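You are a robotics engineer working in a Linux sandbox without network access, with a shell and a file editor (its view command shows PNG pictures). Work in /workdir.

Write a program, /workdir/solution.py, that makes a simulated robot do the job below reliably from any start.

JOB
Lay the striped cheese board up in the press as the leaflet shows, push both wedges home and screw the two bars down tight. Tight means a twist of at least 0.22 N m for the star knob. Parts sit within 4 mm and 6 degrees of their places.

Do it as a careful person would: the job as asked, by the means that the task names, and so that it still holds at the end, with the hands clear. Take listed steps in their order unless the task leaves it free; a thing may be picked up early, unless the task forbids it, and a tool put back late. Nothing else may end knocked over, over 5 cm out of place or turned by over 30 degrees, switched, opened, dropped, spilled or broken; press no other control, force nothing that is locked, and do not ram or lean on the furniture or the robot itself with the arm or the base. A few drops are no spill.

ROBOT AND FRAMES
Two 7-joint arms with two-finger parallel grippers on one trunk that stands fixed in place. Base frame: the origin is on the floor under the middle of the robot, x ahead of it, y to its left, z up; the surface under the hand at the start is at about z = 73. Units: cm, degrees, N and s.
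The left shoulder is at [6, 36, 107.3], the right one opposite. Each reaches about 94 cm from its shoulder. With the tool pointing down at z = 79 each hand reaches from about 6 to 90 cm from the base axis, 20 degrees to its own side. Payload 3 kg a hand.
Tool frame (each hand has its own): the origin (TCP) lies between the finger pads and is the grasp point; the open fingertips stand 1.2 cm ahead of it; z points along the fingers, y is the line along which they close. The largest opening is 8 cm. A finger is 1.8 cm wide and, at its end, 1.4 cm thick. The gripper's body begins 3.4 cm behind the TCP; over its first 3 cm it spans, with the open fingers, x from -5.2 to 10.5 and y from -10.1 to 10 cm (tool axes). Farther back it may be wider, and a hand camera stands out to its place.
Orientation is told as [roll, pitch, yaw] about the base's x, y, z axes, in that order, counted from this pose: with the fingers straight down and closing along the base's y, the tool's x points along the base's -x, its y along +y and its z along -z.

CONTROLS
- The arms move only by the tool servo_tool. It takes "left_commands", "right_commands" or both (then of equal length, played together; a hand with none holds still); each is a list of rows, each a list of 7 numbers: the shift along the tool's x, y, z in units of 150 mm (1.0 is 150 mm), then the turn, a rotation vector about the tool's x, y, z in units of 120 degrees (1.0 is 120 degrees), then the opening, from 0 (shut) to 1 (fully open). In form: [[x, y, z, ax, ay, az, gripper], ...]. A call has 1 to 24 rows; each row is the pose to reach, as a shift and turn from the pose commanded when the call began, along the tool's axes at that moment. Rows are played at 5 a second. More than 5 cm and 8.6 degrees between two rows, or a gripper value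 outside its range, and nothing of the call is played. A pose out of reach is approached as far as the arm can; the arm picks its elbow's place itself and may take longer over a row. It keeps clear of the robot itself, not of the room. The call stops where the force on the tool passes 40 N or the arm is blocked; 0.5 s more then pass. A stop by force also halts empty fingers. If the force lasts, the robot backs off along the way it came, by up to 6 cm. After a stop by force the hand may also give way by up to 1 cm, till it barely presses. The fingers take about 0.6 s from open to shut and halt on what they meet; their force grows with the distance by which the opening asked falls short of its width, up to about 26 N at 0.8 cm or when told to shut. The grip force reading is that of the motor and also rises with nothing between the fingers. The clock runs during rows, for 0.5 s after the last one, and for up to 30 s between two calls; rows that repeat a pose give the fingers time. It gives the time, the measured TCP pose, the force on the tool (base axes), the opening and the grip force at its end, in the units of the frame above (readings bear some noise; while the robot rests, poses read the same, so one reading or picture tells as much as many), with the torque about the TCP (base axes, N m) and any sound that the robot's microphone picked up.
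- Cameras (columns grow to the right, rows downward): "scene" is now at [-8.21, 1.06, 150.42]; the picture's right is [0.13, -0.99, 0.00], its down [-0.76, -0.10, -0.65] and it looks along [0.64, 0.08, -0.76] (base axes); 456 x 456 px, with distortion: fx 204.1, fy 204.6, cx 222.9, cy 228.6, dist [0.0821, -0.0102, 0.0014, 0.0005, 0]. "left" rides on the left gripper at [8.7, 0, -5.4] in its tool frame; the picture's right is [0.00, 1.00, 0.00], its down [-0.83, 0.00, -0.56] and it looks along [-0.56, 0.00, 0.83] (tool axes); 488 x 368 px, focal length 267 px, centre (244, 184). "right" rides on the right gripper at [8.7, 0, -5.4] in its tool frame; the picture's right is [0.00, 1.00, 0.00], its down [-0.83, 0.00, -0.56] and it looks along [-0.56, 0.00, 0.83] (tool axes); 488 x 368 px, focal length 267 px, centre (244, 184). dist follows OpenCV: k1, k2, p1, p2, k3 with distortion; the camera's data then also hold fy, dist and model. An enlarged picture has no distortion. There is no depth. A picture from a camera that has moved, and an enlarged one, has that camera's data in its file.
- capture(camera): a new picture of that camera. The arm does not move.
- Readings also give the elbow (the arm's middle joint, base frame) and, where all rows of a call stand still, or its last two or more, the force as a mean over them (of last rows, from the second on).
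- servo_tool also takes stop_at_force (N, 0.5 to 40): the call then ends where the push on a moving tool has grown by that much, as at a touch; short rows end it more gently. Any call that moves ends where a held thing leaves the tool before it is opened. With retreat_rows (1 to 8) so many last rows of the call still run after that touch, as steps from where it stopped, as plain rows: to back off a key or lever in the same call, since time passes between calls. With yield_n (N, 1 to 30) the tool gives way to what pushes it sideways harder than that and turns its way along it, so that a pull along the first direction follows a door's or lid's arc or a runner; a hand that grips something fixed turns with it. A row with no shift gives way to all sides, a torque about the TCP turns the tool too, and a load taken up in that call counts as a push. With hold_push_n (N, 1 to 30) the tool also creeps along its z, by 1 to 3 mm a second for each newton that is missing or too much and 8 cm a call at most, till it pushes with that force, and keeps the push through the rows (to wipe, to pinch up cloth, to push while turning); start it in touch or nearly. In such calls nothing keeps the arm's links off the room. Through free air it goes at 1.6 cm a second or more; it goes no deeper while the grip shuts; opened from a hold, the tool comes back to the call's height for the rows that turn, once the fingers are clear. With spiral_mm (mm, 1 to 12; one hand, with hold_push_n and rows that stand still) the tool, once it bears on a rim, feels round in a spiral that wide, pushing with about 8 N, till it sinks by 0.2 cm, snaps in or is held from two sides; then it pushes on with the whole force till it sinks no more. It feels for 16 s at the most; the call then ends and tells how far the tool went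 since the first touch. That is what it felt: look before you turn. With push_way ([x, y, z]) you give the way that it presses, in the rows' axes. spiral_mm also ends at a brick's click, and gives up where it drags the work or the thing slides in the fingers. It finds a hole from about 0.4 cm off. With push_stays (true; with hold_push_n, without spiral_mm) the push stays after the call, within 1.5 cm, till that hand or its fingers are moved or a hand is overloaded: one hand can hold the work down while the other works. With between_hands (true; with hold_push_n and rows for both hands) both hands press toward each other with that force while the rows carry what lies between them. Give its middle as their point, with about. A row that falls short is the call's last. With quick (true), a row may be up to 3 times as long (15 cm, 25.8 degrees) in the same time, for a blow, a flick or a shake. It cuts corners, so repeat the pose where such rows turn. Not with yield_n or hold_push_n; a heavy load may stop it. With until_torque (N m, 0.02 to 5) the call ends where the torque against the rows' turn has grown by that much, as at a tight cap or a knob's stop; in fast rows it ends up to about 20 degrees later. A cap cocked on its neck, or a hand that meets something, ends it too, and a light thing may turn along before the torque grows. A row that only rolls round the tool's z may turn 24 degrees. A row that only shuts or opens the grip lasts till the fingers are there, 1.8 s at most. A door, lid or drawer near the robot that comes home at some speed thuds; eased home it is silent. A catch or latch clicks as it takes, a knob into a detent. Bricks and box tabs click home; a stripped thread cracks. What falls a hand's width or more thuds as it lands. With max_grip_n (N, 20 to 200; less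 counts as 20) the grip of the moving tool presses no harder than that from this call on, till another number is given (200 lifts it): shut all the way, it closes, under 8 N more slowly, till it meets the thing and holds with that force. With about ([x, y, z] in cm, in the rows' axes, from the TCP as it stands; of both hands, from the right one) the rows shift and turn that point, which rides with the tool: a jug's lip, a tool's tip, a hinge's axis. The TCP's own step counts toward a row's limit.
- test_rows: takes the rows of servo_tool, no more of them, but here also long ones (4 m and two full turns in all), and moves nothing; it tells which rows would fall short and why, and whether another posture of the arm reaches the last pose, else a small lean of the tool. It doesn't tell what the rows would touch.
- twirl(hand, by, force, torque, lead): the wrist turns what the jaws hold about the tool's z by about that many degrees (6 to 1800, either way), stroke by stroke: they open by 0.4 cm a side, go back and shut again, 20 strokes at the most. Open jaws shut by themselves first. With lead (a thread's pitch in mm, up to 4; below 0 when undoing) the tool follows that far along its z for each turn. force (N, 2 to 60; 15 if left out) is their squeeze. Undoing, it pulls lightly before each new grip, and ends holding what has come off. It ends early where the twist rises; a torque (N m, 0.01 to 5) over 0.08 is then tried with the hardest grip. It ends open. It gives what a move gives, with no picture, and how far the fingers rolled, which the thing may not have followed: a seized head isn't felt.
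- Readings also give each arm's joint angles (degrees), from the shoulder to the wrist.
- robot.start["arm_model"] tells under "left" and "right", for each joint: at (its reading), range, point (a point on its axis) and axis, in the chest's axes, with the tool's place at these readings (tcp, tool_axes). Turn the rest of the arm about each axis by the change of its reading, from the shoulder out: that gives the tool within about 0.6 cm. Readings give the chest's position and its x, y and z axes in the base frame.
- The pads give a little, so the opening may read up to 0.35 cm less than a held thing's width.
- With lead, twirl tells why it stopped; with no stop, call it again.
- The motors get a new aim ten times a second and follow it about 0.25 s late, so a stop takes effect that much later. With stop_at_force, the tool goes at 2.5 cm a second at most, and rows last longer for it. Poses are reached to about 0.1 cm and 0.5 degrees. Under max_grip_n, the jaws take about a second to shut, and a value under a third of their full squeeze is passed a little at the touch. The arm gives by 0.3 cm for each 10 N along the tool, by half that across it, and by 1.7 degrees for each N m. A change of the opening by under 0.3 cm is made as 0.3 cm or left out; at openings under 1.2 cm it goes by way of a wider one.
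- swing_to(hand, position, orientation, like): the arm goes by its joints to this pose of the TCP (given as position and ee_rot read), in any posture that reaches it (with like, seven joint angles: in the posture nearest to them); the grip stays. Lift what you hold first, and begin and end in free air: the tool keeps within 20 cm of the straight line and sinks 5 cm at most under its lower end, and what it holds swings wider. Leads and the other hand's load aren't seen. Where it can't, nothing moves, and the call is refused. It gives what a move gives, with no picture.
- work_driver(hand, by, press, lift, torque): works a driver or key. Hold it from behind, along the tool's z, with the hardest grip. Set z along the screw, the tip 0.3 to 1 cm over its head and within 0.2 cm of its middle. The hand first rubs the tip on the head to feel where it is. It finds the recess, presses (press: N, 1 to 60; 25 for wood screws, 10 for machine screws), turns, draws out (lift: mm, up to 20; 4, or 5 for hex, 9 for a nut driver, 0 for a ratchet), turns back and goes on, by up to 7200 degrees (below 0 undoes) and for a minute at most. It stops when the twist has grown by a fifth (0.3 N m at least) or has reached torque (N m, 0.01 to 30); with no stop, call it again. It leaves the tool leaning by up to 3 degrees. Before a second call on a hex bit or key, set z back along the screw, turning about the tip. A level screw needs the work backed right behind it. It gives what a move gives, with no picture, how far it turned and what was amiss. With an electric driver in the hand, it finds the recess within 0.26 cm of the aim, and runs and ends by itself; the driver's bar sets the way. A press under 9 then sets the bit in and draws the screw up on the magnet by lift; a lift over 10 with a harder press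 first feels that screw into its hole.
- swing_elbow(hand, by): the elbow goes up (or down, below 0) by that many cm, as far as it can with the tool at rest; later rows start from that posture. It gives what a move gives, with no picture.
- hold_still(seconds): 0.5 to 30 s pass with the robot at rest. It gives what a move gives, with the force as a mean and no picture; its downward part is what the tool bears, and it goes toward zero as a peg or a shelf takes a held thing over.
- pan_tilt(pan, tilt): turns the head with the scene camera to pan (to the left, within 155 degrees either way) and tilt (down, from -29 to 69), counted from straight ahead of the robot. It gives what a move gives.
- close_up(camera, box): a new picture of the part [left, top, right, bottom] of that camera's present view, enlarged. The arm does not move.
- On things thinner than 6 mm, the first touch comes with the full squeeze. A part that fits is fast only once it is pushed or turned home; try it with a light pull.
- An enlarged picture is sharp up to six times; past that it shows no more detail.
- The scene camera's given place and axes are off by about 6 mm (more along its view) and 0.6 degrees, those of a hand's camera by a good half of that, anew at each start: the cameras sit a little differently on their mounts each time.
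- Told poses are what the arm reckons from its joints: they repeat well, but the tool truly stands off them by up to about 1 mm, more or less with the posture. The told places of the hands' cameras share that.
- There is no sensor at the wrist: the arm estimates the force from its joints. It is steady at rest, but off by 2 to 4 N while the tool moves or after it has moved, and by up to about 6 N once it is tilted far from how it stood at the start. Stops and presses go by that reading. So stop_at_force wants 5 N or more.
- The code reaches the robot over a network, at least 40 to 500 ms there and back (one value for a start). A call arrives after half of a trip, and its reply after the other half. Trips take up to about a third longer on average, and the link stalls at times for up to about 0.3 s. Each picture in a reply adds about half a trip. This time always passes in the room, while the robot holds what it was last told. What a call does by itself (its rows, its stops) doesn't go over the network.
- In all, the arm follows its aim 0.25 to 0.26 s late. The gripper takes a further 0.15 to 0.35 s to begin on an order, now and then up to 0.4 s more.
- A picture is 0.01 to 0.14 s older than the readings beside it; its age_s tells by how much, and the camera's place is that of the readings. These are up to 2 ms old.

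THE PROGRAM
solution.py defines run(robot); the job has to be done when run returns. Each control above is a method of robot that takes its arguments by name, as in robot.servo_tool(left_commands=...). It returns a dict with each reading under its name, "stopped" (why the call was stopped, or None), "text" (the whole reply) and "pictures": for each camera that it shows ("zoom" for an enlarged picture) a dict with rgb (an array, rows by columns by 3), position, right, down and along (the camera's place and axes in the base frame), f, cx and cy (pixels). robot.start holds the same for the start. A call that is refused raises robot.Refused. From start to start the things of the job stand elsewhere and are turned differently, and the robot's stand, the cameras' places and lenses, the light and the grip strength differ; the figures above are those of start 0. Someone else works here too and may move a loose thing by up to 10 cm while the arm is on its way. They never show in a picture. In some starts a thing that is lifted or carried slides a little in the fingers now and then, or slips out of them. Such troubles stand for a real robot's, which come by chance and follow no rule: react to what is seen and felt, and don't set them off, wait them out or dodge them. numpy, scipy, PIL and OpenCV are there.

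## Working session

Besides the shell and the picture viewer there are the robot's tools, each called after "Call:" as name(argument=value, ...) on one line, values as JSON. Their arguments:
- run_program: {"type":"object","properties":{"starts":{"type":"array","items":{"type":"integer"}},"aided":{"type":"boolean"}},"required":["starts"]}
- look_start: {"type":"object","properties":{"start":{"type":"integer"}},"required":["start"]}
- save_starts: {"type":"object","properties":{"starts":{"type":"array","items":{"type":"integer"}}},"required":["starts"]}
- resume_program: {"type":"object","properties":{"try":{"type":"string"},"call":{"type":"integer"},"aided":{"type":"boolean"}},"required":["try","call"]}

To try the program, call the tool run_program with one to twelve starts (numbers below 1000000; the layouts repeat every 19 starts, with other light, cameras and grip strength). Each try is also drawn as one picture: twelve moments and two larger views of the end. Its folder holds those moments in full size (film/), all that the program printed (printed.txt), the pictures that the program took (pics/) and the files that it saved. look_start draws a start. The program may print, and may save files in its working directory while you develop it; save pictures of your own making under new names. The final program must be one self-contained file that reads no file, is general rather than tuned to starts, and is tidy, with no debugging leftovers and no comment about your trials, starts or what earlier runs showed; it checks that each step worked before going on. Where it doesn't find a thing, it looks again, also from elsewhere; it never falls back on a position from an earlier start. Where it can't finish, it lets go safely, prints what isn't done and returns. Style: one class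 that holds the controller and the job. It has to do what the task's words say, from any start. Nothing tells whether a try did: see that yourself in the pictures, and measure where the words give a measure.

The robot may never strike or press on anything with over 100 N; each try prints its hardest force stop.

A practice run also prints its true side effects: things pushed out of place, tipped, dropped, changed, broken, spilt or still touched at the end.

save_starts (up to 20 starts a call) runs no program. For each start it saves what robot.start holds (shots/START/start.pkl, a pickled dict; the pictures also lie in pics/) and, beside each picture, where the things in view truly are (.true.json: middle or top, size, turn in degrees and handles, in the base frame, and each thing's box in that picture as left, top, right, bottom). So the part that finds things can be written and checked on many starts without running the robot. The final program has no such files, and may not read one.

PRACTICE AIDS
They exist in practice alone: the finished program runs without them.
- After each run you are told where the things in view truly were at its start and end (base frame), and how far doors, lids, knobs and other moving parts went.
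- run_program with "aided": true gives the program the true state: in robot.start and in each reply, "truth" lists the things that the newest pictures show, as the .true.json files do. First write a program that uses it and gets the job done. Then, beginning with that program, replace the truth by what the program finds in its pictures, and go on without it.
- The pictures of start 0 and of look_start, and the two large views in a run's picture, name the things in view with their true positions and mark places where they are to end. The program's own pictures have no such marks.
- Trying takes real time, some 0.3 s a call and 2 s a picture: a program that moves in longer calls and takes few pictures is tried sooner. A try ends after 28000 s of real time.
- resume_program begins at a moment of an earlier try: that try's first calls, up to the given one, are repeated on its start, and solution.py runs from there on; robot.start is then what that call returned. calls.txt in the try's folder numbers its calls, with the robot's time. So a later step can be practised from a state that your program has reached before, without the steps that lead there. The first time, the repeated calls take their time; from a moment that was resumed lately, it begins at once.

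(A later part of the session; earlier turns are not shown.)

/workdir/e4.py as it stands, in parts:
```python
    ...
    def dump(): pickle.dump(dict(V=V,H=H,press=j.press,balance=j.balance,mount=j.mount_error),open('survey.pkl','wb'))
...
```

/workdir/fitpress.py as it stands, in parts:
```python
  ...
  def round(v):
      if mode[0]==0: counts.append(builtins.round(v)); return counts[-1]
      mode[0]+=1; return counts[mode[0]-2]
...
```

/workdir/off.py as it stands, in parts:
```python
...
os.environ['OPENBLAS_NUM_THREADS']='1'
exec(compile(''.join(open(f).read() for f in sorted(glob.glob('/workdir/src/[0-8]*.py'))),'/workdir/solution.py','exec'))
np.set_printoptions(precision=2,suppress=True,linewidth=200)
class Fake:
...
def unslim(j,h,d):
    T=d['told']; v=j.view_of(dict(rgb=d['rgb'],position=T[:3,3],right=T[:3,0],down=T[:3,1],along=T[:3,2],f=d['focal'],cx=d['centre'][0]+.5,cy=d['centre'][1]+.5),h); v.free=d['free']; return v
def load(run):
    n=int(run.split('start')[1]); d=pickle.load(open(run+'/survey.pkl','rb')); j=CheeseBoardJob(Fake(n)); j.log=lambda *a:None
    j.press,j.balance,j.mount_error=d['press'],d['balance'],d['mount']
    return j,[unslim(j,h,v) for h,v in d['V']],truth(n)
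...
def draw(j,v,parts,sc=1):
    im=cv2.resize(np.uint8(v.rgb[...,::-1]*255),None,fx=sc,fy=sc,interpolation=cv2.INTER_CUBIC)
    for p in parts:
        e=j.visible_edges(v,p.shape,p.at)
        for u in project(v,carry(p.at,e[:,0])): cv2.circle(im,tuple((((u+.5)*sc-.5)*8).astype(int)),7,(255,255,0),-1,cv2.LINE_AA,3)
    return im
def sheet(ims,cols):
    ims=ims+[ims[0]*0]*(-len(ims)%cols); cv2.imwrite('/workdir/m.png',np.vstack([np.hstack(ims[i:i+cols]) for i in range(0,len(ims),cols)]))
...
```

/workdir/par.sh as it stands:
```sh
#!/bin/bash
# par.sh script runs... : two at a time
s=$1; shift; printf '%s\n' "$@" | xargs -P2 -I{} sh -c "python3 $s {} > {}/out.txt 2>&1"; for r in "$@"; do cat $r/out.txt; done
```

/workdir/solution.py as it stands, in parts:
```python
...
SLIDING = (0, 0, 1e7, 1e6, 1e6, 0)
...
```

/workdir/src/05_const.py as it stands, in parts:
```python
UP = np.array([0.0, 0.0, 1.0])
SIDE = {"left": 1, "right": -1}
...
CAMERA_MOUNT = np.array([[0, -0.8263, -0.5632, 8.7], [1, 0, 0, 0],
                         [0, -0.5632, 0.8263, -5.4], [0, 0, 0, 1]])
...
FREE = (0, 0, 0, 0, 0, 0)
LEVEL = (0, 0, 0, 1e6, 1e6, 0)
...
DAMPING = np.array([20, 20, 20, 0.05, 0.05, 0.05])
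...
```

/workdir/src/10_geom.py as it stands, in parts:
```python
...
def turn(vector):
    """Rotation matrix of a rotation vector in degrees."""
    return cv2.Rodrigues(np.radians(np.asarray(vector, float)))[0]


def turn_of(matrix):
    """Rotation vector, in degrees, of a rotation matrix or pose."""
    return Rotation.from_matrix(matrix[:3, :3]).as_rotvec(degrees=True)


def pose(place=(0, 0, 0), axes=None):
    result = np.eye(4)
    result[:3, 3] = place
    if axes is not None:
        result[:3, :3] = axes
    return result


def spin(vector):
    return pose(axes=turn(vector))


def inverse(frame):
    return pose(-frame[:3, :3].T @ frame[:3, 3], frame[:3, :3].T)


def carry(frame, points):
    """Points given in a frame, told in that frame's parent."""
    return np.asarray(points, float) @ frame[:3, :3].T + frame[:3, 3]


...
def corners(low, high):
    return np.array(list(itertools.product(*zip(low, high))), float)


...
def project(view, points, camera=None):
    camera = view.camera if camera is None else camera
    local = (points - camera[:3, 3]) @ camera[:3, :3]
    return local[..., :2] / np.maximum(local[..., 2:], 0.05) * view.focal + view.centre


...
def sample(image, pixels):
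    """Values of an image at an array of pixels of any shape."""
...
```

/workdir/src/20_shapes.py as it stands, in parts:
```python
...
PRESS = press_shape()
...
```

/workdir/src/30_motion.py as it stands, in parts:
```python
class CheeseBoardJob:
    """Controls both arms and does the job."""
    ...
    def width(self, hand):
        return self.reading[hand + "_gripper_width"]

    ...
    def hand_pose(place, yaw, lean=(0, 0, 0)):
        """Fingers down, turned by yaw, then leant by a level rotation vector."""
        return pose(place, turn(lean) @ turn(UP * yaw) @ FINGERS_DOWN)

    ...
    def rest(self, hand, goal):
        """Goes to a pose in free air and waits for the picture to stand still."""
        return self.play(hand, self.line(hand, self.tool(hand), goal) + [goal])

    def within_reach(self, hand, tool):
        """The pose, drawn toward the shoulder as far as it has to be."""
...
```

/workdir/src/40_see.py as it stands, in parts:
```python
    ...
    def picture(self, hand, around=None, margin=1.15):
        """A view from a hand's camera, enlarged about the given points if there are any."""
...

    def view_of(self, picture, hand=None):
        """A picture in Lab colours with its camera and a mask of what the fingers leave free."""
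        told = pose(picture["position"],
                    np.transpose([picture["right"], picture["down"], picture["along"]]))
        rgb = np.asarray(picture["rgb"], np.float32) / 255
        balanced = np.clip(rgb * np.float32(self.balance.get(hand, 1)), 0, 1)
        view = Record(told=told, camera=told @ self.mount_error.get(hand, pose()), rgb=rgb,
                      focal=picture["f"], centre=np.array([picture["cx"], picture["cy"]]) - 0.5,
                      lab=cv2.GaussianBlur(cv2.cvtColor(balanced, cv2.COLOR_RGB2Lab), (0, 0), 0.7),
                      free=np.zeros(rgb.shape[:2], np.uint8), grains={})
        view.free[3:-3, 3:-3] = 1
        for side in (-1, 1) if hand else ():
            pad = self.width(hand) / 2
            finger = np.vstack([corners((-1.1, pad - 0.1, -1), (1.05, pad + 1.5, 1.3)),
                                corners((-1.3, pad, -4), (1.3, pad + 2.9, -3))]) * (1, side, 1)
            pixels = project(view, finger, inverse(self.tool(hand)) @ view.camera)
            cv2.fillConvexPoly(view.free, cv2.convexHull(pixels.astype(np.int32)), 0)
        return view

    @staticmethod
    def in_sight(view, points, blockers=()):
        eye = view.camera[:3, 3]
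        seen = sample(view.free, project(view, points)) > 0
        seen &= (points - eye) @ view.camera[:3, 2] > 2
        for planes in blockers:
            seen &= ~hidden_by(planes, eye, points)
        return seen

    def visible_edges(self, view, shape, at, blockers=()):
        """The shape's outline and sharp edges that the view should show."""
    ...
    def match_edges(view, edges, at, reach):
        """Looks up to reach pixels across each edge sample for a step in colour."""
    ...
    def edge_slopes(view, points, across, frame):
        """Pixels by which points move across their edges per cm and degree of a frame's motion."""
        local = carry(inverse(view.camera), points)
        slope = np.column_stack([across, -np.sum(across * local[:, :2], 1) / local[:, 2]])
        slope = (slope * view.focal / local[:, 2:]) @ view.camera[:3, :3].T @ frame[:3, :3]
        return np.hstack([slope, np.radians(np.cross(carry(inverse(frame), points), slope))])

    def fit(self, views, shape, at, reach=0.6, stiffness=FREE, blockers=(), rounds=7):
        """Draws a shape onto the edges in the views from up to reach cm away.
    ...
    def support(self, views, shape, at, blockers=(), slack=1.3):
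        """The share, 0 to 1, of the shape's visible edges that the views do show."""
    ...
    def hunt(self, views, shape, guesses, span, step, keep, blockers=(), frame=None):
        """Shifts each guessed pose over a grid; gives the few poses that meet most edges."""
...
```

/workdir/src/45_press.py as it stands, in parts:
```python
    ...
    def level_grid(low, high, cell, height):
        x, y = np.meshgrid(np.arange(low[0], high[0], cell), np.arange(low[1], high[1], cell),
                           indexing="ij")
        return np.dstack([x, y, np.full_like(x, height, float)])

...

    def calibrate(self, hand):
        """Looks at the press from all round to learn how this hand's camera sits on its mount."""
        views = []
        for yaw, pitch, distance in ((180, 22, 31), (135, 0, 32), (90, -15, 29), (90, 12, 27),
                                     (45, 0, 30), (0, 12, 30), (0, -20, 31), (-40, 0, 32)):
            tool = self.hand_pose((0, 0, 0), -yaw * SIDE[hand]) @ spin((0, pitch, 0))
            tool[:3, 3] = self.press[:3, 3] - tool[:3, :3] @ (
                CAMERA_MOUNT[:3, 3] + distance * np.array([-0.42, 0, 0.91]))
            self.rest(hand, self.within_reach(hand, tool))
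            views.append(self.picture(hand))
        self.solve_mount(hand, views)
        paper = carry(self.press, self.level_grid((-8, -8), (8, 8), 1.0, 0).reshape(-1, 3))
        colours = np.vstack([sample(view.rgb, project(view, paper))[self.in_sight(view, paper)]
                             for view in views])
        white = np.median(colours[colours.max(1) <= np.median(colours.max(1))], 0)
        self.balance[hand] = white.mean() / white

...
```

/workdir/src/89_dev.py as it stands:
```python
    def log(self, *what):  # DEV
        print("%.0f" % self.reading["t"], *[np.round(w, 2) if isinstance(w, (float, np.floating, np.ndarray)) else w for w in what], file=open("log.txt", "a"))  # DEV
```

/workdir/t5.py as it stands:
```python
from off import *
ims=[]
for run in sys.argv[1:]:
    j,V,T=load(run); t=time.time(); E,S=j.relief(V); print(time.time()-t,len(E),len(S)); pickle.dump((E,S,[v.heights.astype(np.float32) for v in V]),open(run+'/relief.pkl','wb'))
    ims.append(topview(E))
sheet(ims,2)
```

```bash
cd /workdir && python3 - <<'EOF'
s=open('src/45_press.py').read()
i=s.index('    def calibrate')
s=s[:i]+'''    def circle_press(self, hand):
        """Pictures of the press from all round."""
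        views = []
        for yaw, pitch, distance in ((180, 22, 31), (135, 0, 32), (90, -15, 29), (90, 12, 27),
                                     (45, 0, 30), (0, 12, 30), (0, -20, 31), (-40, 0, 32)):
            tool = self.hand_pose((0, 0, 0), -yaw * SIDE[hand]) @ spin((0, pitch, 0))
            tool[:3, 3] = self.press[:3, 3] - tool[:3, :3] @ (
                CAMERA_MOUNT[:3, 3] + distance * np.array([-0.42, 0, 0.91]))
            self.rest(hand, self.within_reach(hand, tool))
            views.append(self.picture(hand))
        return views

    def calibrate(self, hand, ring, others):
        """Learns from the press how this hand's camera sits on its mount and shows white."""
        self.solve_mount(hand, ring, others)
        paper = carry(self.press, self.level_grid((-8, -8), (8, 8), 1.0, 0).reshape(-1, 3))
        colours = np.vstack([sample(view.rgb, project(view, paper))[self.in_sight(view, paper)]
                             for view in ring])
        white = np.median(colours[colours.max(1) <= np.median(colours.max(1))], 0)
        self.balance[hand] = white.mean() / white
        for view in others:
            view.lab = self.lab_of(view.rgb, hand)

    def solve_mount(self, hand, ring, others):
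        """Fits the camera's error and the press: first to each view's own find, then to edges."""
        turned = [self.press @ spin(UP * yaw) for yaw in (0, 90, 180, 270)]
        guess = self.hunt(ring, PRESS, turned, (2, 2, 1.5), 0.5, 1)[0]
        views = ring + [view for view in others
                        if self.in_sight(view, carry(guess, PRESS.points)).mean() > 0.4]
        finds = []
        for view in views:
            near = [guess @ spin(UP * yaw) for yaw in (-3, -1.5, 0, 1.5, 3)]
            at = self.hunt([view], PRESS, near, (1.6, 1.6, 0.6), 0.2, 1)[0]
            finds.append(self.fit([view], PRESS, at, 0.3))
        press, error = guess, pose()
        for reach in (0, 0, 0, 0, 0, 0, 0, 4, 3, 3, 2.5, 2, 2, 2, 2, 2):
            normal = np.diag(np.r_[MOUNT_STIFFNESS, DAMPING + LEVEL])
            pull = np.r_[-np.r_[error[:3, 3], turn_of(error)] * MOUNT_STIFFNESS, FREE]
            for view, find in zip(views, finds):
                edges = self.visible_edges(view, PRESS, press)
                found = self.match_edges(view, edges, press, reach or 2)
                points = carry(press, edges[:, 0])
                if not reach:
                    seen = project(view, carry(find, edges[:, 0]), view.told)
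                    found.offset = np.sum((seen - project(view, points)) * found.across, 1)
                    found.strength = 1
                weight = found.strength / (1 + (found.offset / (reach / 3 or 2)) ** 2)
                slopes = np.hstack([-self.edge_slopes(view, points, found.across, view.camera),
                                    self.edge_slopes(view, points, found.across, press)])
                normal += slopes.T @ (slopes * weight[:, None])
                pull += slopes.T @ (weight * found.offset)
            step = np.linalg.solve(normal, pull)
            error = error @ pose(step[:3], turn(step[3:6]))
            press = press @ pose(step[6:9], turn(UP * step[11]))
            for view in ring + others:
                view.camera = view.told @ error
            if reach == 2.5:
                press = max((press, press @ spin(UP * 180)),
                            key=lambda at: self.support(views, PRESS, at))
        quality = self.support(views, PRESS, press)
        self.log("calibrated", hand, len(views), press[:3, 3], turn_of(press)[2], error[:3, 3], turn_of(error), quality)  # DEV
        if quality < 0.4:
            raise RuntimeError(f"the {hand} camera does not make out the press")
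        self.press, self.mount_error[hand] = press, error
'''
open('src/45_press.py','w').write(s)
s=open('src/40_see.py').read()
s=s.replace('''        balanced = np.clip(rgb * np.float32(self.balance.get(hand, 1)), 0, 1)
''','').replace('''lab=cv2.GaussianBlur(cv2.cvtColor(balanced, cv2.COLOR_RGB2Lab), (0, 0), 0.7),
                      free=np.zeros(rgb.shape[:2], np.uint8), grains={})''','''lab=self.lab_of(rgb, hand), free=np.zeros(rgb.shape[:2], np.uint8), grains={})''')
s=s.replace('''    def view_of(''','''    def lab_of(self, rgb, hand):
        balanced = np.clip(rgb * np.float32(self.balance.get(hand, 1)), 0, 1)
        return cv2.GaussianBlur(cv2.cvtColor(balanced, cv2.COLOR_RGB2Lab), (0, 0), 0.7)

    def view_of(''')
open('src/40_see.py','w').write(s)
EOF
echo "MOUNT_STIFFNESS = (500, 500, 200, 500, 500, 500)" >> src/05_const.py
cat >> off.py <<'EOF'
def pic(f):
    d=json.load(open(f[:-3]+'json')); d['rgb']=cv2.imread(f)[...,::-1]; return d
def rawviews(run):
    n=int(run.split('start')[1]); j=CheeseBoardJob(Fake(n)); j.log=lambda *a:print(*[np.round(w,2) if isinstance(w,(float,np.floating,np.ndarray)) else w for w in a])
    fs=sorted(glob.glob(run+'/pics/*.png')); fs=fs[[i for i,f in enumerate(fs) if 'zoom' in f][0]+1:]; k=21 if int(run.split('/')[1][:3])>=14 else 9
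    return j,{h:[j.view_of(pic(f),h) for f in fs if h in f][:8+k] for h in SIDE}
EOF
cat > t6.py <<'EOF'
from off import *
run=sys.argv[1]; j,R=rawviews(run); d=pickle.load(open(run+'/survey.pkl','rb')); rng=np.random.default_rng(len(run)+int(run[-1]))
for h in SIDE:
    j.press=pose(d['press'][:3,3]+rng.normal(0,.6,3),turn(UP*rng.normal(0,1.))); j.calibrate(h,R[h][:8],R[h][8:])
d.update(press=j.press,mount=j.mount_error); pickle.dump(d,open(run+'/survey.pkl','wb'))
EOF
time ./par.sh t6.py runs/014* runs/012_start{1,4,5,7}
```

```text
calibrated left 18 [66.3   6.19 76.93] 0.08 [ 0.27  0.02 -0.08] [-0.    0.12  0.22] 0.72
calibrated right 21 [66.21  6.38 76.97] 0.07 [-0.05 -0.09 -0.26] [ 0.16 -0.1  -0.25] 0.75
Traceback (most recent call last):
  File "/workdir/t6.py", line 4, in <module>
    j.press=pose(d['press'][:3,3]+rng.normal(0,.6,3),turn(UP*rng.normal(0,1.))); j.calibrate(h,R[h][:8],R[h][8:])
                                                                                 ~~~~~~~~~~~^^^^^^^^^^^^^^^^^^^^^
  File "/workdir/solution.py", line 570, in calibrate
    error = error @ pose(step[:3], turn(step[3:6]))
    ^^^^^^^^^^^^^^^^^^^^^^^^^^^^^^^^
  File "/workdir/solution.py", line 596, in solve_mount
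    def solids(self, parts=()):
                        ^^^^^^^
  File "/workdir/solution.py", line 429, in match_edges
    continue
  File "/workdir/solution.py", line 187, in sample
ValueError: cannot reshape array of size 0 into shape (0,newaxis,2)
calibrated left 18 [66.33  6.13 76.94] -0.04 [ 0.09 -0.14  0.01] [ 0.4  -0.01  0.08] 0.77
calibrated right 23 [66.24  6.36 76.74] 0.04 [ 0.3   0.13 -0.32] [ 0.   -0.25 -0.01] 0.63
calibrated left 17 [66.33 -3.71 76.86] -0.01 [-0.06  0.07 -0.49] [ 0.16  0.01 -0.22] 0.78
calibrated right 20 [66.26 -3.72 76.96] -0.05 [0.18 0.2  0.84] [ 0.19 -0.11 -0.14] 0.76
calibrated left 18 [66.24  6.23 76.95] 0.14 [ 0.09  0.1  -0.08] [-0.24 -0.19 -0.23] 0.74
calibrated right 23 [66.16  6.27 76.99] 0.01 [ 0.44  0.16 -0.45] [-0.25 -0.01 -0.24] 0.69
calibrated left 18 [66.28  1.14 76.89] 0.04 [ 0.09 -0.19 -0.23] [-0.1   0.1   0.11] 0.77
calibrated right 21 [66.32  1.26 76.94] 0.03 [ 0.23 -0.39 -0.64] [0.04 0.27 0.03] 0.71
calibrated left 13 [66.31  6.25 76.98] -0.02 [-0.11 -0.17  0.19] [ 0.15 -0.02 -0.26] 0.71
calibrated right 14 [66.35  6.21 76.92] -0.05 [-0.    0.17 -0.44] [ 0.08 -0.02 -0.06] 0.74
calibrated left 14 [66.33 -3.86 76.97] -0.07 [-0.1  -0.49 -0.91] [ 0.4   0.3  -0.18] 0.7
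calibrated right 14 [66.31 -3.78 76.91] 0.04 [-0.16  0.25 -0.4 ] [ 0.09 -0.28  0.01] 0.74
calibrated left 13 [66.26  6.22 76.88] -0.02 [0.12 0.23 0.08] [ 0.05  0.26 -0.26] 0.78
calibrated right 14 [66.25  6.2  76.88] -0.03 [0.11 0.45 0.61] [-0.14  0.01 -0.06] 0.76
calibrated left 13 [66.32  6.17 76.96] -0.01 [-0.1   0.13  0.03] [-0.01 -0.06 -0.3 ] 0.75
calibrated right 14 [66.3   6.23 76.89] 0.03 [ 0.15  0.12 -0.03] [-0.09 -0.16  0.22] 0.77
real	0m54.658s
user	1m34.736s
sys	0m4.809s
```

```bash
cd /workdir && sed -i "s#'/workdir/solution.py','exec'#'/workdir/lib.py','exec'#; s#^exec(compile(''.join(open(f).read() for f in sorted(glob.glob('/workdir/src/\[0-8\]\*.py')))#_s=''.join(open(f).read() for f in sorted(glob.glob('/workdir/src/[0-8]*.py'))); open('/workdir/lib.py','w').write(_s)\nexec(compile(_s#" off.py && head -4 off.py && cat > t7.py <<'EOF'
from off import *
run=sys.argv[1]; j,R=rawviews(run); d=pickle.load(open(run+'/survey.pkl','rb')); h=sys.argv[2]
ims=[]
for v in R[h]:
    v.camera=v.told@d['mount'][h]
    if j.in_sight(v,carry(d['press'],PRESS.points)).mean()>.4:
        a=j.fit([v],PRESS,d['press'],.3,SLIDING); print(v.told[:3,3],'%.2f'%j.support([v],PRESS,d['press']),'%.2f'%j.support([v],PRESS,a),(a-d['press'])[:2,3],'%.2f'%turn_of(a)[2]); ims.append(draw(j,v,[Record(shape=PRESS,at=d['press'])]))
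sheet(ims[:8],4)
EOF
python3 t7.py runs/014_start28 right; ls runs/014_start21/pics | grep png | head -12 | tr '\n' ' '
```

```text
import glob,pickle,json,sys,time,os
os.environ['OPENBLAS_NUM_THREADS']='1'
_s=''.join(open(f).read() for f in sorted(glob.glob('/workdir/src/[0-8]*.py'))); open('/workdir/lib.py','w').write(_s)
exec(compile(_s,'/workdir/lib.py','exec'))
[ 67.83   6.08 107.86] 0.63 0.73 [ 0.01 -0.09] -0.01
[ 75.83  -3.43 105.97] 0.56 0.71 [0.03 0.11] 0.11
[ 66.38 -12.45  99.18] 0.40 0.67 [ 0.2 -0. ] -0.23
[ 66.33   0.13 103.22] 0.65 0.67 [-0.03  0.  ] 0.13
[ 57.4   -2.76 104.26] 0.72 0.79 [ 0.09 -0.03] -0.05
[ 58.75   5.5  106.21] 0.73 0.78 [-0.06 -0.01] 0.19
[44.46  6.17 99.  ] 0.33 0.65 [ 0.09 -0.3 ] 0.12
[ 56.05  14.77 105.91] 0.73 0.77 [-0.02 -0.07] 0.10
[ 64.94  -1.31 109.49] 0.74 0.81 [-0.07  0.01] 0.17
[ 66.1   -5.11 109.34] 0.73 0.79 [-0.06 -0.03] 0.16
[ 51.67 -32.73 110.26] 0.60 0.79 [0.2  0.08] -0.24
[ 56.64 -25.68 110.18] 0.61 0.83 [0.15 0.08] -0.08
[ 51.66 -18.69 110.26] 0.74 0.76 [0.08 0.03] -0.12
[ 56.66 -11.62 110.1 ] 0.74 0.81 [0.07 0.04] -0.06
[ 51.68  -4.59 110.29] 0.80 0.80 [-0.01  0.02] -0.02
[ 56.6    2.28 110.17] 0.80 0.80 [-0.   -0.02] 0.07
[ 39.61   2.34 111.31] 0.67 0.69 [-0.1  0. ] 0.01
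[ 34.55  -4.64 111.28] 0.61 0.66 [-0.19  0.01] -0.23
[ 39.54 -11.61 111.24] 0.60 0.61 [-0.05  0.02] -0.05
[ 34.59 -18.68 111.31] 0.53 0.55 [-0.06  0.05] -0.09
[ 39.6  -25.62 111.31] 0.43 0.45 [0.05 0.07] 0.00
[ 34.54 -32.66 111.25] 0.37 0.44 [0.06 0.13] -0.12
000_left.png 000_right.png 000_scene.png 001_left.png 002_right.png 006_scene.png 007_scene.png 008_zoom.png 012_left.png 014_left.png 017_left.png 019_left.png 
```

```bash
cd /workdir && cat > t7.py <<'EOF'
from off import *
run=sys.argv[1]; j,R=rawviews(run); d=pickle.load(open(run+'/survey.pkl','rb'))
import off
def project2(view, points, camera=None):
    camera = view.camera if camera is None else camera
    local = (points - camera[:3, 3]) @ camera[:3, :3]
    f=local[..., :2] / np.maximum(local[..., 2:], 0.05)
    return f*(1+K[1]*np.minimum((f*f).sum(-1,keepdims=True),1.5))*view.focal*(1+K[0])*(1,1+K[4]) + view.centre+K[2:4]
off.project=project=project2
for h in SIDE:
  for free in ([0,0,0,0,0],[1,0,0,0,0],[1,1,0,0,0],[1,1,1,1,1]):
    K=np.zeros(5); error=d['mount'][h]; press=d['press']
    for v in R[h]: v.camera=v.told@error
    views=[v for v in R[h] if j.in_sight(v,carry(press,PRESS.points)).mean()>.4]
    for reach in (5,5,4,4,4,3,3,3,3,2.5,2.5,2,2,2,2,2):
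        normal=np.diag(np.r_[np.array(MOUNT_STIFFNESS)*.2,DAMPING+LEVEL,[1 if f else 1e14 for f in free]]); pull=np.r_[-np.r_[error[:3,3],turn_of(error)]*MOUNT_STIFFNESS*.2,np.zeros(11)]
        for view in views:
            edges=j.visible_edges(view,PRESS,press); found=j.match_edges(view,edges,press,reach); points=carry(press,edges[:,0])
            w=found.strength/(1+(found.offset/(reach/3))**2); u=project(view,points)-view.centre; a=(u*found.across).sum(1)
            S=np.column_stack([-j.edge_slopes(view,points,found.across,view.camera),j.edge_slopes(view,points,found.across,press),a,a*(u*u).sum(1)/267**2,found.across,u[:,1]*found.across[:,1]])
            normal+=S.T@(S*w[:,None]); pull+=S.T@(w*found.offset)
        st=np.linalg.solve(normal,pull); error=error@pose(st[:3],turn(st[3:6])); press=press@pose(st[6:9],turn(UP*st[11])); K+=st[12:]
        for v in views: v.camera=v.told@error
    print(h,press[:3,3],'%.2f'%turn_of(press)[2],error[:3,3],turn_of(error),K*(100,100,1,1,100),'%.3f'%j.support(views,PRESS,press))
EOF
./par.sh t7.py runs/014_start{28,33,19,34}
```

```text
left [66.33  6.13 76.93] -0.04 [ 0.1  -0.11  0.02] [ 0.46 -0.04  0.08] [ 0. -0.  0.  0.  0.] 0.767
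left [66.33  6.13 76.92] -0.05 [ 0.13 -0.15 -0.12] [ 0.39 -0.09  0.08] [ 0.52 -0.   -0.    0.    0.  ] 0.767
left [66.33  6.13 76.93] -0.05 [ 0.12 -0.14 -0.12] [ 0.4  -0.06  0.09] [ 0.54 -0.13  0.    0.    0.  ] 0.767
left [66.33  6.13 76.9 ] -0.04 [ 0.12 -0.12 -0.17] [ 0.28 -0.06  0.07] [ 0.74 -0.11  0.05  0.82  0.02] 0.767
right [66.23  6.36 76.81] 0.03 [ 0.4   0.17 -0.41] [-0.01 -0.4  -0.05] [ 0. -0.  0.  0. -0.] 0.644
right [66.24  6.36 76.81] 0.03 [ 0.4   0.17 -0.43] [-0.02 -0.39 -0.05] [ 0.08 -0.    0.    0.   -0.  ] 0.643
right [66.23  6.36 76.81] 0.04 [ 0.4   0.17 -0.43] [-0.02 -0.41 -0.05] [ 0.1  -0.06  0.    0.   -0.  ] 0.643
right [66.23  6.37 76.79] 0.05 [ 0.42  0.37 -0.51] [-0.05 -0.23 -0.07] [ 0.47  0.1   0.98  1.8  -0.5 ] 0.648
left [66.24  6.23 76.96] 0.16 [ 0.13  0.09 -0.07] [-0.26 -0.25 -0.27] [ 0. -0.  0. -0. -0.] 0.744
left [66.24  6.23 76.96] 0.15 [ 0.13  0.09 -0.09] [-0.26 -0.25 -0.27] [ 0.08 -0.    0.   -0.   -0.  ] 0.744
left [66.24  6.23 76.96] 0.15 [ 0.1   0.09 -0.08] [-0.26 -0.2  -0.25] [ 0.12 -0.33  0.   -0.   -0.  ] 0.744
left [66.24  6.23 76.97] 0.15 [ 0.13  0.12 -0.05] [-0.2  -0.16 -0.26] [ 0.06 -0.37  0.41 -0.1  -0.1 ] 0.745
right [66.16  6.27 77.04] 0.02 [ 0.51  0.15 -0.51] [-0.3  -0.12 -0.28] [ 0.  0.  0. -0. -0.] 0.692
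right [66.16  6.27 77.04] 0.03 [ 0.5   0.14 -0.55] [-0.32 -0.11 -0.28] [ 0.16  0.    0.   -0.   -0.  ] 0.692
right [66.16  6.27 77.04] 0.03 [ 0.5   0.14 -0.55] [-0.32 -0.11 -0.28] [ 0.15  0.01  0.   -0.   -0.  ] 0.692
right [66.16  6.27 77.07] 0.05 [ 0.51  0.18 -0.47] [-0.12 -0.04 -0.31] [-0.08 -0.    0.42 -0.8  -0.21] 0.695
left [66.3   6.19 76.94] 0.06 [ 0.27  0.03 -0.09] [-0.    0.11  0.25] [ 0. -0. -0. -0. -0.] 0.720
left [66.3   6.19 76.93] 0.05 [ 0.28  0.   -0.19] [-0.05  0.08  0.25] [ 0.37 -0.   -0.    0.   -0.  ] 0.721
left [66.3   6.19 76.93] 0.04 [ 0.26  0.   -0.18] [-0.05  0.11  0.26] [ 0.38 -0.15 -0.    0.   -0.  ] 0.721
left [66.3   6.19 76.92] 0.05 [ 0.28  0.07 -0.23] [-0.09  0.08  0.24] [ 0.58 -0.11 -0.05  0.75 -0.16] 0.722
right [66.21  6.38 76.99] 0.09 [-0.03 -0.08 -0.27] [ 0.17 -0.13 -0.28] [ 0. -0.  0. -0. -0.] 0.748
right [66.21  6.37 76.96] 0.10 [-0.05 -0.12 -0.39] [ 0.11 -0.09 -0.28] [ 0.47 -0.    0.   -0.   -0.  ] 0.749
right [66.21  6.37 76.96] 0.10 [-0.04 -0.12 -0.38] [ 0.11 -0.11 -0.29] [ 0.48 -0.11  0.   -0.   -0.  ] 0.750
right [66.21  6.37 76.97] 0.12 [-0.02 -0.07 -0.45] [ 0.1  -0.02 -0.3 ] [ 0.69 -0.02  0.63  0.42 -0.15] 0.751
left [66.28  1.14 76.88] 0.04 [ 0.07 -0.22 -0.23] [-0.14  0.13  0.12] [ 0. -0. -0. -0. -0.] 0.775
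left [66.28  1.14 76.88] 0.03 [ 0.08 -0.24 -0.27] [-0.16  0.11  0.12] [ 0.16 -0.   -0.   -0.   -0.  ] 0.775
left [66.28  1.14 76.88] 0.03 [ 0.07 -0.24 -0.26] [-0.16  0.13  0.13] [ 0.17 -0.08 -0.   -0.   -0.  ] 0.776
left [66.28  1.14 76.88] 0.03 [ 0.04 -0.26 -0.26] [-0.13  0.08  0.14] [ 0.12 -0.03 -0.43 -0.33  0.03] 0.776
right [66.32  1.26 76.94] 0.03 [ 0.23 -0.41 -0.64] [0.02 0.28 0.04] [ 0. -0.  0. -0. -0.] 0.709
right [66.32  1.25 76.92] 0.04 [ 0.21 -0.44 -0.71] [-0.02  0.31  0.04] [ 0.32 -0.    0.   -0.   -0.  ] 0.711
right [66.32  1.25 76.92] 0.04 [ 0.22 -0.43 -0.71] [-0.02  0.29  0.03] [ 0.34 -0.09  0.   -0.   -0.  ] 0.711
right [66.32  1.25 76.94] 0.05 [ 0.23 -0.4  -0.71] [0.03 0.32 0.03] [ 0.33 -0.06  0.17 -0.01 -0.11] 0.711
```

```bash
cd /workdir && cat > t7.py <<'EOF'
from off import *
run=sys.argv[1]; j,R=rawviews(run); d=pickle.load(open(run+'/survey.pkl','rb'))
for h in SIDE:
  for free,lev in (([0,0,0],LEVEL),([0,0,0],FREE),([1,1,0],LEVEL),([1,1,0],FREE)):
    K=np.zeros(3); error=d['mount'][h]; press=d['press']
    for v in R[h]: v.camera=v.told@error; v.tcp=pose((v.told@inverse(CAMERA_MOUNT))[:3,3])
    views=[v for v in R[h] if j.in_sight(v,carry(press,PRESS.points)).mean()>.4]
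    for reach in (5,5,4,4,4,3,3,3,3,2.5,2.5,2,2,2,2,2):
        normal=np.diag(np.r_[np.array(MOUNT_STIFFNESS)*.2,DAMPING+lev,[1 if f else 1e14 for f in free]]); pull=np.r_[-np.r_[error[:3,3],turn_of(error)]*MOUNT_STIFFNESS*.2,np.zeros(9)]
        for view in views:
            edges=j.visible_edges(view,PRESS,press); found=j.match_edges(view,edges,press,reach); points=carry(press,edges[:,0])
            w=found.strength/(1+(found.offset/(reach/3))**2)
            S=np.column_stack([-j.edge_slopes(view,points,found.across,view.camera),j.edge_slopes(view,points,found.across,press),-j.edge_slopes(view,points,found.across,view.tcp)[:,3:]])
            normal+=S.T@(S*w[:,None]); pull+=S.T@(w*found.offset)
        st=np.linalg.solve(normal,pull); error=error@pose(st[:3],turn(st[3:6])); press=press@pose(st[6:9],turn(st[9:12])); K+=st[12:]
        for v in views: v.camera=v.tcp@spin(K)@inverse(v.tcp)@v.told@error
    print(h,press[:3,3],turn_of(press),error[:3,3],turn_of(error),K,'%.3f'%j.support(views,PRESS,press))
EOF
./par.sh t7.py runs/014_start{28,33,19,34}
```

```text
left [66.33  6.13 76.93] [ 0.   -0.   -0.04] [ 0.1  -0.11  0.02] [ 0.46 -0.04  0.08] [0. 0. 0.] 0.767
left [66.32  6.13 76.94] [ 0.04 -0.14 -0.02] [ 0.09 -0.12  0.01] [ 0.43 -0.02  0.09] [ 0.  0. -0.] 0.768
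left [66.26  6.14 76.92] [ 0.   -0.   -0.03] [ 0.11 -0.17  0.01] [ 0.35 -0.05  0.07] [0.02 0.15 0.  ] 0.767
left [66.28  6.15 76.93] [ 0.04 -0.07 -0.02] [ 0.11 -0.16  0.  ] [ 0.36 -0.05  0.08] [0.04 0.12 0.  ] 0.768
right [66.23  6.36 76.81] [-0.   -0.    0.03] [ 0.4   0.17 -0.41] [-0.01 -0.4  -0.05] [-0. -0.  0.] 0.643
right [66.23  6.36 76.8 ] [-0.19 -0.04  0.01] [ 0.43  0.15 -0.41] [-0.04 -0.44 -0.07] [-0. -0.  0.] 0.645
right [66.24  6.19 76.79] [-0.01 -0.    0.03] [ 0.25  0.15 -0.43] [-0.04 -0.12  0.08] [-0.43 -0.    0.  ] 0.649
right [66.33  6.09 76.77] [-0.42 -0.24 -0.02] [ 0.22  0.19 -0.42] [ 0.04 -0.05  0.12] [-0.68 -0.22  0.  ] 0.660
left [66.24  6.23 76.96] [-0.   -0.    0.16] [ 0.13  0.09 -0.07] [-0.26 -0.25 -0.27] [ 0. -0. -0.] 0.744
left [66.24  6.23 76.95] [-0.05 -0.1   0.16] [ 0.13  0.08 -0.07] [-0.28 -0.25 -0.27] [ 0. -0. -0.] 0.745
left [66.31  6.28 76.97] [ 0.   -0.    0.13] [ 0.18  0.15 -0.06] [-0.15 -0.32 -0.3 ] [ 0.12 -0.16 -0.  ] 0.748
left [66.37  6.31 76.97] [ 0.15 -0.27  0.17] [ 0.18  0.16 -0.07] [-0.12 -0.32 -0.3 ] [ 0.2  -0.32 -0.  ] 0.752
right [66.16  6.27 77.04] [-0.   -0.    0.02] [ 0.51  0.15 -0.51] [-0.3  -0.12 -0.28] [-0. -0.  0.] 0.692
right [66.16  6.27 77.04] [-0.16 -0.01  0.01] [ 0.52  0.14 -0.5 ] [-0.32 -0.14 -0.3 ] [-0. -0.  0.] 0.693
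right [66.23  6.16 77.07] [-0.01 -0.    0.03] [ 0.42  0.22 -0.54] [-0.19  0.03 -0.21] [-0.25 -0.18  0.  ] 0.699
right [66.32  6.08 77.08] [-0.36 -0.25 -0.02] [ 0.38  0.26 -0.54] [-0.12  0.09 -0.17] [-0.43 -0.4   0.  ] 0.711
left [66.3   6.19 76.94] [-0.   -0.    0.06] [ 0.27  0.03 -0.09] [-0.    0.11  0.25] [0. 0. 0.] 0.720
left [66.3   6.19 76.93] [-0.06 -0.09  0.06] [ 0.27  0.02 -0.09] [-0.02  0.11  0.24] [ 0. -0. -0.] 0.721
left [66.29  6.24 76.93] [-0.   -0.    0.05] [ 0.31  0.01 -0.09] [-0.03  0.05  0.22] [0.1  0.02 0.  ] 0.722
left [66.31  6.24 76.93] [ 0.02 -0.12  0.06] [ 0.3   0.02 -0.09] [-0.01  0.05  0.22] [ 0.11 -0.05  0.  ] 0.722
right [66.21  6.38 76.99] [-0.   -0.    0.09] [-0.03 -0.08 -0.27] [ 0.17 -0.13 -0.28] [-0. -0.  0.] 0.748
right [66.21  6.38 76.97] [-0.13 -0.03  0.07] [-0.02 -0.09 -0.27] [ 0.16 -0.15 -0.29] [-0. -0.  0.] 0.750
right [66.22  6.29 76.99] [-0.   -0.    0.09] [-0.09 -0.08 -0.29] [ 0.17 -0.02 -0.23] [-0.19 -0.03  0.  ] 0.752
right [66.27  6.24 76.99] [-0.29 -0.14  0.07] [-0.12 -0.06 -0.29] [ 0.21  0.03 -0.21] [-0.33 -0.16  0.  ] 0.760
left [66.28  1.14 76.88] [-0.   -0.    0.04] [ 0.07 -0.22 -0.23] [-0.14  0.13  0.12] [ 0.  0. -0.] 0.775
left [66.28  1.14 76.88] [-0.02 -0.04  0.05] [ 0.07 -0.23 -0.23] [-0.15  0.13  0.12] [ 0.  0. -0.] 0.775
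left [66.26  1.18 76.88] [ 0.   -0.    0.04] [ 0.1  -0.25 -0.23] [-0.19  0.07  0.1 ] [0.09 0.05 0.  ] 0.775
left [66.26  1.19 76.88] [ 0.05 -0.01  0.04] [ 0.11 -0.25 -0.23] [-0.19  0.06  0.09] [0.12 0.04 0.  ] 0.776
right [66.32  1.26 76.94] [-0.   -0.    0.03] [ 0.23 -0.41 -0.64] [0.02 0.28 0.04] [0. 0. 0.] 0.709
right [66.32  1.26 76.92] [-0.15 -0.11  0.02] [ 0.23 -0.43 -0.62] [-0.    0.28  0.02] [-0.  0.  0.] 0.712
right [66.28  1.28 76.92] [-0.   -0.    0.03] [ 0.25 -0.45 -0.63] [-0.04  0.25  0.02] [0.06 0.1  0.  ] 0.711
right [66.32  1.25 76.92] [-0.16 -0.1   0.03] [ 0.23 -0.43 -0.62] [-0.01  0.28  0.02] [-0.01  0.01  0.  ] 0.713
```

```bash
cd /workdir && cat > t8.py <<'EOF'
from off import *
run=sys.argv[1]; j,R=rawviews(run); d=pickle.load(open(run+'/survey.pkl','rb')); h=sys.argv[2]
ims=[]; P=pose((66.31,6.22,76.93))
for i,v in enumerate(R[h]):
    v.camera=v.told@d['mount'][h]
    if j.in_sight(v,carry(d['press'],PRESS.points)).mean()>.7:
        a=j.fit([v],PRESS,j.fit([v],PRESS,d['press'],.4,SLIDING),.3,rounds=15); cam=P@inverse(a)@v.camera; e=inverse(v.told)@cam
        print(i,v.told[:3,3],'%.2f'%j.support([v],PRESS,a),e[:3,3],turn_of(e),'px',project(v,a[:3,3])-project(v,P[:3,3],v.told))
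for i in (2,6): ims.append(draw(j,R[h][i],[Record(shape=PRESS,at=d['press'])],2))
sheet(ims,2)
EOF
python3 t8.py runs/014_start28 right; python3 t8.py runs/014_start33 right >/tmp/o; cat /tmp/o; for n in 28 33 19 34; do cat runs/014_start$n/pics/0[89]*right.json | grep -o '"age_s": *[0-9.]*' | cut -d: -f2 | tr -d '\n'; echo; done
```

```text
0 [ 67.83   6.08 107.86] 0.79 [ 0.25  0.13 -0.66] [-0.06 -0.08 -0.03] px [-1.72 -0.51]
1 [ 75.83  -3.43 105.97] 0.72 [ 0.24  0.25 -0.63] [0.27 0.06 0.22] px [-2.44  0.08]
2 [ 66.38 -12.45  99.18] 0.70 [ 0.27  0.31 -0.51] [0.3  0.03 0.01] px [-2.62 -0.65]
4 [ 57.4   -2.76 104.26] 0.80 [ 0.33  0.29 -0.56] [ 0.2  -0.38 -0.11] px [-1.1  -0.81]
5 [ 58.75   5.5  106.21] 0.78 [ 0.26  0.27 -0.48] [-0.11 -0.42  0.12] px [-0.47 -2.33]
6 [44.46  6.17 99.  ] 0.70 [ 0.31  0.13 -0.53] [-0.16  0.03  0.03] px [-2.78 -1.11]
7 [ 56.05  14.77 105.91] 0.81 [ 0.07  0.25 -0.5 ] [-0.19  0.1   0.15] px [-1.17 -2.31]
19 [ 56.66 -11.62 110.1 ] 0.82 [ 0.23  0.37 -0.61] [ 0.12 -0.46 -0.16] px [-1.48 -1.16]
20 [ 51.68  -4.59 110.29] 0.80 [ 0.09  0.21 -0.44] [-0.13 -0.18 -0.  ] px [-0.73 -1.88]
21 [ 56.6    2.28 110.17] 0.81 [ 0.25  0.26 -0.52] [-0.09 -0.38  0.01] px [-0.63 -1.62]
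22 [ 39.61   2.34 111.31] 0.70 [ 0.01  0.41 -0.52] [ 0.09 -0.06 -0.02] px [-0.09 -3.17]
23 [ 34.55  -4.64 111.28] 0.67 [-0.11  0.77 -0.5 ] [ 0.31 -0.02 -0.28] px [-0.33 -3.9 ]
24 [ 39.54 -11.61 111.24] 0.62 [ 0.06  0.57 -0.32] [ 0.22 -0.1  -0.09] px [-0.72 -2.95]
25 [ 34.59 -18.68 111.31] 0.59 [ 0.04  0.91 -0.41] [ 0.48 -0.17 -0.28] px [-0.64 -3.06]
0 [ 67.73   6.26 107.93] 0.80 [ 0.41  0.12 -0.5 ] [-0.14 -0.01 -0.34] px [-3.24 -1.02]
1 [ 75.72  -3.16 106.01] 0.76 [ 0.36  0.11 -0.48] [ 0.02  0.05 -0.26] px [-3.05 -0.15]
2 [ 66.28 -12.47  99.18] 0.74 [ 0.46  0.16 -0.41] [-0.02 -0.14 -0.39] px [-3.29 -0.96]
4 [ 57.3   -2.68 104.27] 0.80 [ 0.56  0.33 -0.4 ] [ 0.03 -0.38 -0.38] px [-2.91 -2.3 ]
5 [ 58.7    5.57 106.14] 0.78 [ 0.51  0.25 -0.36] [-0.27 -0.21 -0.27] px [-3.4  -3.09]
6 [44.4   6.28 99.08] 0.72 [ 0.53  0.12 -0.43] [-0.37  0.05 -0.3 ] px [-4.51 -2.23]
7 [ 55.93  14.85 106.05] 0.80 [ 0.32  0.17 -0.39] [-0.35  0.33 -0.13] px [-4.15 -2.61]
19 [ 56.58 -11.86 110.15] 0.83 [ 0.43  0.32 -0.49] [-0.18 -0.21 -0.41] px [-3.61 -1.7 ]
20 [ 51.59  -4.69 110.25] 0.78 [ 0.42  0.22 -0.38] [-0.35 -0.07 -0.26] px [-3.37 -2.65]
21 [ 56.47   2.22 110.21] 0.79 [ 0.63  0.25 -0.43] [-0.29 -0.35 -0.35] px [-3.2  -2.55]
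22 [ 39.51   2.27 111.22] 0.74 [ 0.35  0.47 -0.42] [-0.04  0.08 -0.21] px [-3.16 -3.94]
23 [ 34.56  -4.8  111.36] 0.69 [ 0.06  0.79 -0.38] [ 0.14  0.35 -0.39] px [-3.36 -4.74]
24 [ 39.46 -11.76 111.23] 0.66 [ 0.37  0.45 -0.34] [-0.09  0.01 -0.27] px [-3.79 -3.46]
25 [ 34.43 -18.69 111.25] 0.61 [ 0.15  1.   -0.28] [ 0.27  0.17 -0.56] px [-3.75 -4.09]
 0.016 0.048 0.036 0.03 0.018 0.029 0.016
 0.043 0.047 0.036 0.022 0.034 0.047 0.046 0.025
 0.038 0.044 0.049 0.034 0.026 0.031 0.023
 0.101 0.101 0.077 0.092 0.091 0.101 0.099
```

```bash
cd /workdir; cat > t7.py <<'EOF'
from off import *
run=sys.argv[1]; j,R=rawviews(run); d=pickle.load(open(run+'/survey.pkl','rb')); rng=np.random.default_rng(len(run)+int(run[-1]))
j.press=pose(d['press'][:3,3]+rng.normal(0,.6,3),turn(UP*rng.normal(0,1.))); print(j.press[:3,3],turn_of(j.press))
for g in j.hunt(R['left'][:8], PRESS, [j.press @ spin(UP * yaw) for yaw in (0, 90, 180, 270)], (2, 2, 1.5), 0.5, 4): print(g[:3,3],turn_of(g))
EOF
python3 t7.py runs/014_start21; head -qn1 runs/01[124]*/log.txt
```

```text
[66.95 -3.43 76.63] [ 0.    0.   -1.26]
[66.45 -3.93 77.13] [ 0.    0.   -1.26]
[66.45 -3.43 77.13] [  0.     0.   178.74]
[66.45 -3.43 75.63] [ -0.    -0.   -91.26]
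[66.45 -3.43 75.13] [ 0.    0.   88.74]
6 [66.37  6.49 77.  ] [-0.  -0.   0.4]
6 [65.6  -3.39 77.  ] [-0.   -0.   -0.06]
6 [67.74 -3.52 77.  ] [ 0.   -0.   -0.34]
5 [67.22  6.54 77.  ] [-0.   -0.    0.38]
6 [67.77  5.9  77.  ] [ 0.   -0.   -0.04]
6 [65.63  1.88 77.  ] [ 0.   -0.   -0.21]
5 [67.55 10.88 77.  ] [ 0.   -0.    0.04]
6 [66.  -3.4 77. ] [ 0.   -0.   -0.03]
6 [66.79  5.55 77.  ] [-0.    0.    0.13]
5 [65.89  1.04 77.  ] [-0.   -0.   -0.53]
6 [68.23  6.3  77.  ] [ 0. -0. -0.]
6 [67.58  5.08 77.  ] [-0.   -0.   -0.13]
6 [64.66  5.71 77.  ] [-0.   -0.    0.29]
6 [66.16  5.5  77.  ] [ 0.   -0.   -0.89]
6 [64.43 -3.95 77.  ] [-0.    0.    0.22]
6 [65.68  6.69 77.  ] [-0.   -0.    0.32]
6 [64.77 -3.79 77.  ] [ 0.   -0.   -0.07]
6 [67.21  6.36 77.  ] [-0.   -0.   -0.38]
6 [65.28 -0.67 77.  ] [-0.   -0.   -0.78]
```

```bash
cd /workdir && cat >> t7.py <<'EOF'
try: j.calibrate('left',R['left'][:8],R['left'][8:])
except Exception as e:
    L=e.__traceback__.tb_next.tb_next.tb_frame.f_locals; print(L['reach'],L['step'],L['press'][:3,3],L['error'][:3,3],L['view'].told[:3,3]); print([ (f[:3,3],round(turn_of(f)[2],1)) for f in L['finds']])
EOF
python3 t7.py runs/014_start21 | tail -3
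```

```text
[66.45 -3.43 77.13] [  0.     0.   178.74]
[66.45 -3.43 75.63] [ -0.    -0.   -91.26]
[66.45 -3.43 75.13] [ 0.    0.   88.74]Traceback (most recent call last):
  File "/workdir/t7.py", line 5, in <module>
    try: j.calibrate('left',R['left'][:8],R['left'][8:])
         ~~~~~~~~~~~^^^^^^^^^^^^^^^^^^^^^^^^^^^^^^^^^^^^
  File "/workdir/lib.py", line 570, in calibrate
    self.solve_mount(hand, ring, others)
    ~~~~~~~~~~~~~~~~^^^^^^^^^^^^^^^^^^^^
  File "/workdir/lib.py", line 596, in solve_mount
    found = self.match_edges(view, edges, press, reach or 2)
  File "/workdir/lib.py", line 429, in match_edges
    profile = sample(view.lab, grid).sum(2) / 4
              ~~~~~~^^^^^^^^^^^^^^^^
  File "/workdir/lib.py", line 187, in sample
    grid = grid.reshape(len(grid), -1, 2)
ValueError: cannot reshape array of size 0 into shape (0,newaxis,2)

During handling of the above exception, another exception occurred:

Traceback (most recent call last):
  File "/workdir/t7.py", line 7, in <module>
    L=e.__traceback__.tb_next.tb_next.tb_frame.f_locals; print(L['reach'],L['step'],L['press'][:3,3],L['error'][:3,3],L['view'].told[:3,3]); print([ (f[:3,3],round(turn_of(f)[2],1)) for f in L['finds']])
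                                                                          ~^^^^^^^^
KeyError: "local variable ''step'' is not defined"
```

```bash
cd /workdir && python3 - <<'EOF'
s=open('src/40_see.py').read()
i=s.index('    def lab_of'); k=s.index('    @staticmethod\n    def in_sight')
s=s[:i]+'''    def view_of(self, picture, hand=None):
        """A picture in Lab colours with its camera and a mask of what the fingers leave free."""
        told = pose(picture["position"],
                    np.transpose([picture["right"], picture["down"], picture["along"]]))
        error = self.mount_error.get(hand, pose())
        rgb = np.asarray(picture["rgb"], np.float32) / 255
        balanced = np.clip(rgb * np.float32(self.balance.get(hand, 1)), 0, 1)
        view = Record(picture=picture, told=told, camera=told @ error, focal=picture["f"],
                      centre=np.array([picture["cx"], picture["cy"]]) - 0.5,
                      lab=cv2.GaussianBlur(cv2.cvtColor(balanced, cv2.COLOR_RGB2Lab), (0, 0), 0.7),
                      free=np.zeros(rgb.shape[:2], np.uint8), grains={})
        view.free[3:-3, 3:-3] = 1
        for side in (-1, 1) if hand else ():
            pad = self.width(hand) / 2
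            finger = np.vstack([corners((-1.1, pad - 0.1, -1), (1.05, pad + 1.5, 1.3)),
                                corners((-1.3, pad, -4), (1.3, pad + 2.9, -3))]) * (1, side, 1)
            pixels = project(view, finger, CAMERA_MOUNT @ error)
            cv2.fillConvexPoly(view.free, cv2.convexHull(pixels.astype(np.int32)), 0)
        return view

'''+s[k:]
open('src/40_see.py','w').write(s)
s=open('src/45_press.py').read()
s=s.replace('''        colours = np.vstack([sample(view.rgb, project(view, paper))[self.in_sight(view, paper)]
                             for view in ring])''','''        colours = np.vstack([sample(np.float32(view.picture["rgb"]), project(view, paper))[
            self.in_sight(view, paper)] for view in ring])''')
s=s.replace('''        for view in others:
            view.lab = self.lab_of(view.rgb, hand)
''','')
s=s.replace("(2, 2, 1.5), 0.5, 1)","(3.5, 3.5, 1), 0.5, 1)")
open('src/45_press.py','w').write(s)
s=open('off.py').read()
s=s.replace("np.uint8(v.rgb[...,::-1]*255)","np.ascontiguousarray(v.picture['rgb'][...,::-1])")
s=s.replace("v.free=d['free']; return v","return v")
open('off.py','w').write(s)
EOF
./par.sh t6.py runs/014*; ./par.sh t5.py runs/014* >/dev/null
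```

```text
calibrated left 18 [66.3   6.19 76.93] 0.08 [ 0.26  0.03 -0.08] [0.   0.12 0.22] 0.74
calibrated right 20 [66.21  6.38 76.97] 0.09 [-0.05 -0.1  -0.26] [ 0.15 -0.1  -0.27] 0.78
calibrated left 18 [66.33 -3.71 77.04] 0.1 [-0.03 -0.03  0.08] [ 0.28  0.02 -0.05] 0.73
calibrated right 20 [66.3  -3.63 76.94] 0.1 [-0.11  0.15  0.26] [ 0.19 -0.19 -0.32] 0.79
calibrated left 18 [66.33  6.13 76.94] -0.03 [ 0.09 -0.14  0.01] [ 0.4  -0.01  0.07] 0.79
calibrated right 20 [66.24  6.36 76.74] 0.06 [ 0.28  0.12 -0.32] [-0.02 -0.21 -0.01] 0.66
calibrated left 18 [66.33 -3.71 76.87] 0.01 [-0.05  0.07 -0.49] [ 0.16  0.   -0.24] 0.8
calibrated right 20 [66.26 -3.72 76.96] -0.05 [0.18 0.2  0.84] [ 0.19 -0.11 -0.12] 0.78
calibrated left 18 [66.24  6.23 76.96] 0.14 [ 0.09  0.11 -0.08] [-0.23 -0.18 -0.23] 0.77
calibrated right 20 [66.16  6.27 76.99] 0.02 [ 0.42  0.15 -0.45] [-0.26  0.02 -0.23] 0.71
calibrated left 18 [66.28  1.14 76.89] 0.05 [ 0.08 -0.18 -0.23] [-0.09  0.11  0.1 ] 0.8
calibrated right 20 [66.32  1.26 76.94] 0.04 [ 0.25 -0.39 -0.64] [0.05 0.26 0.03] 0.74
```

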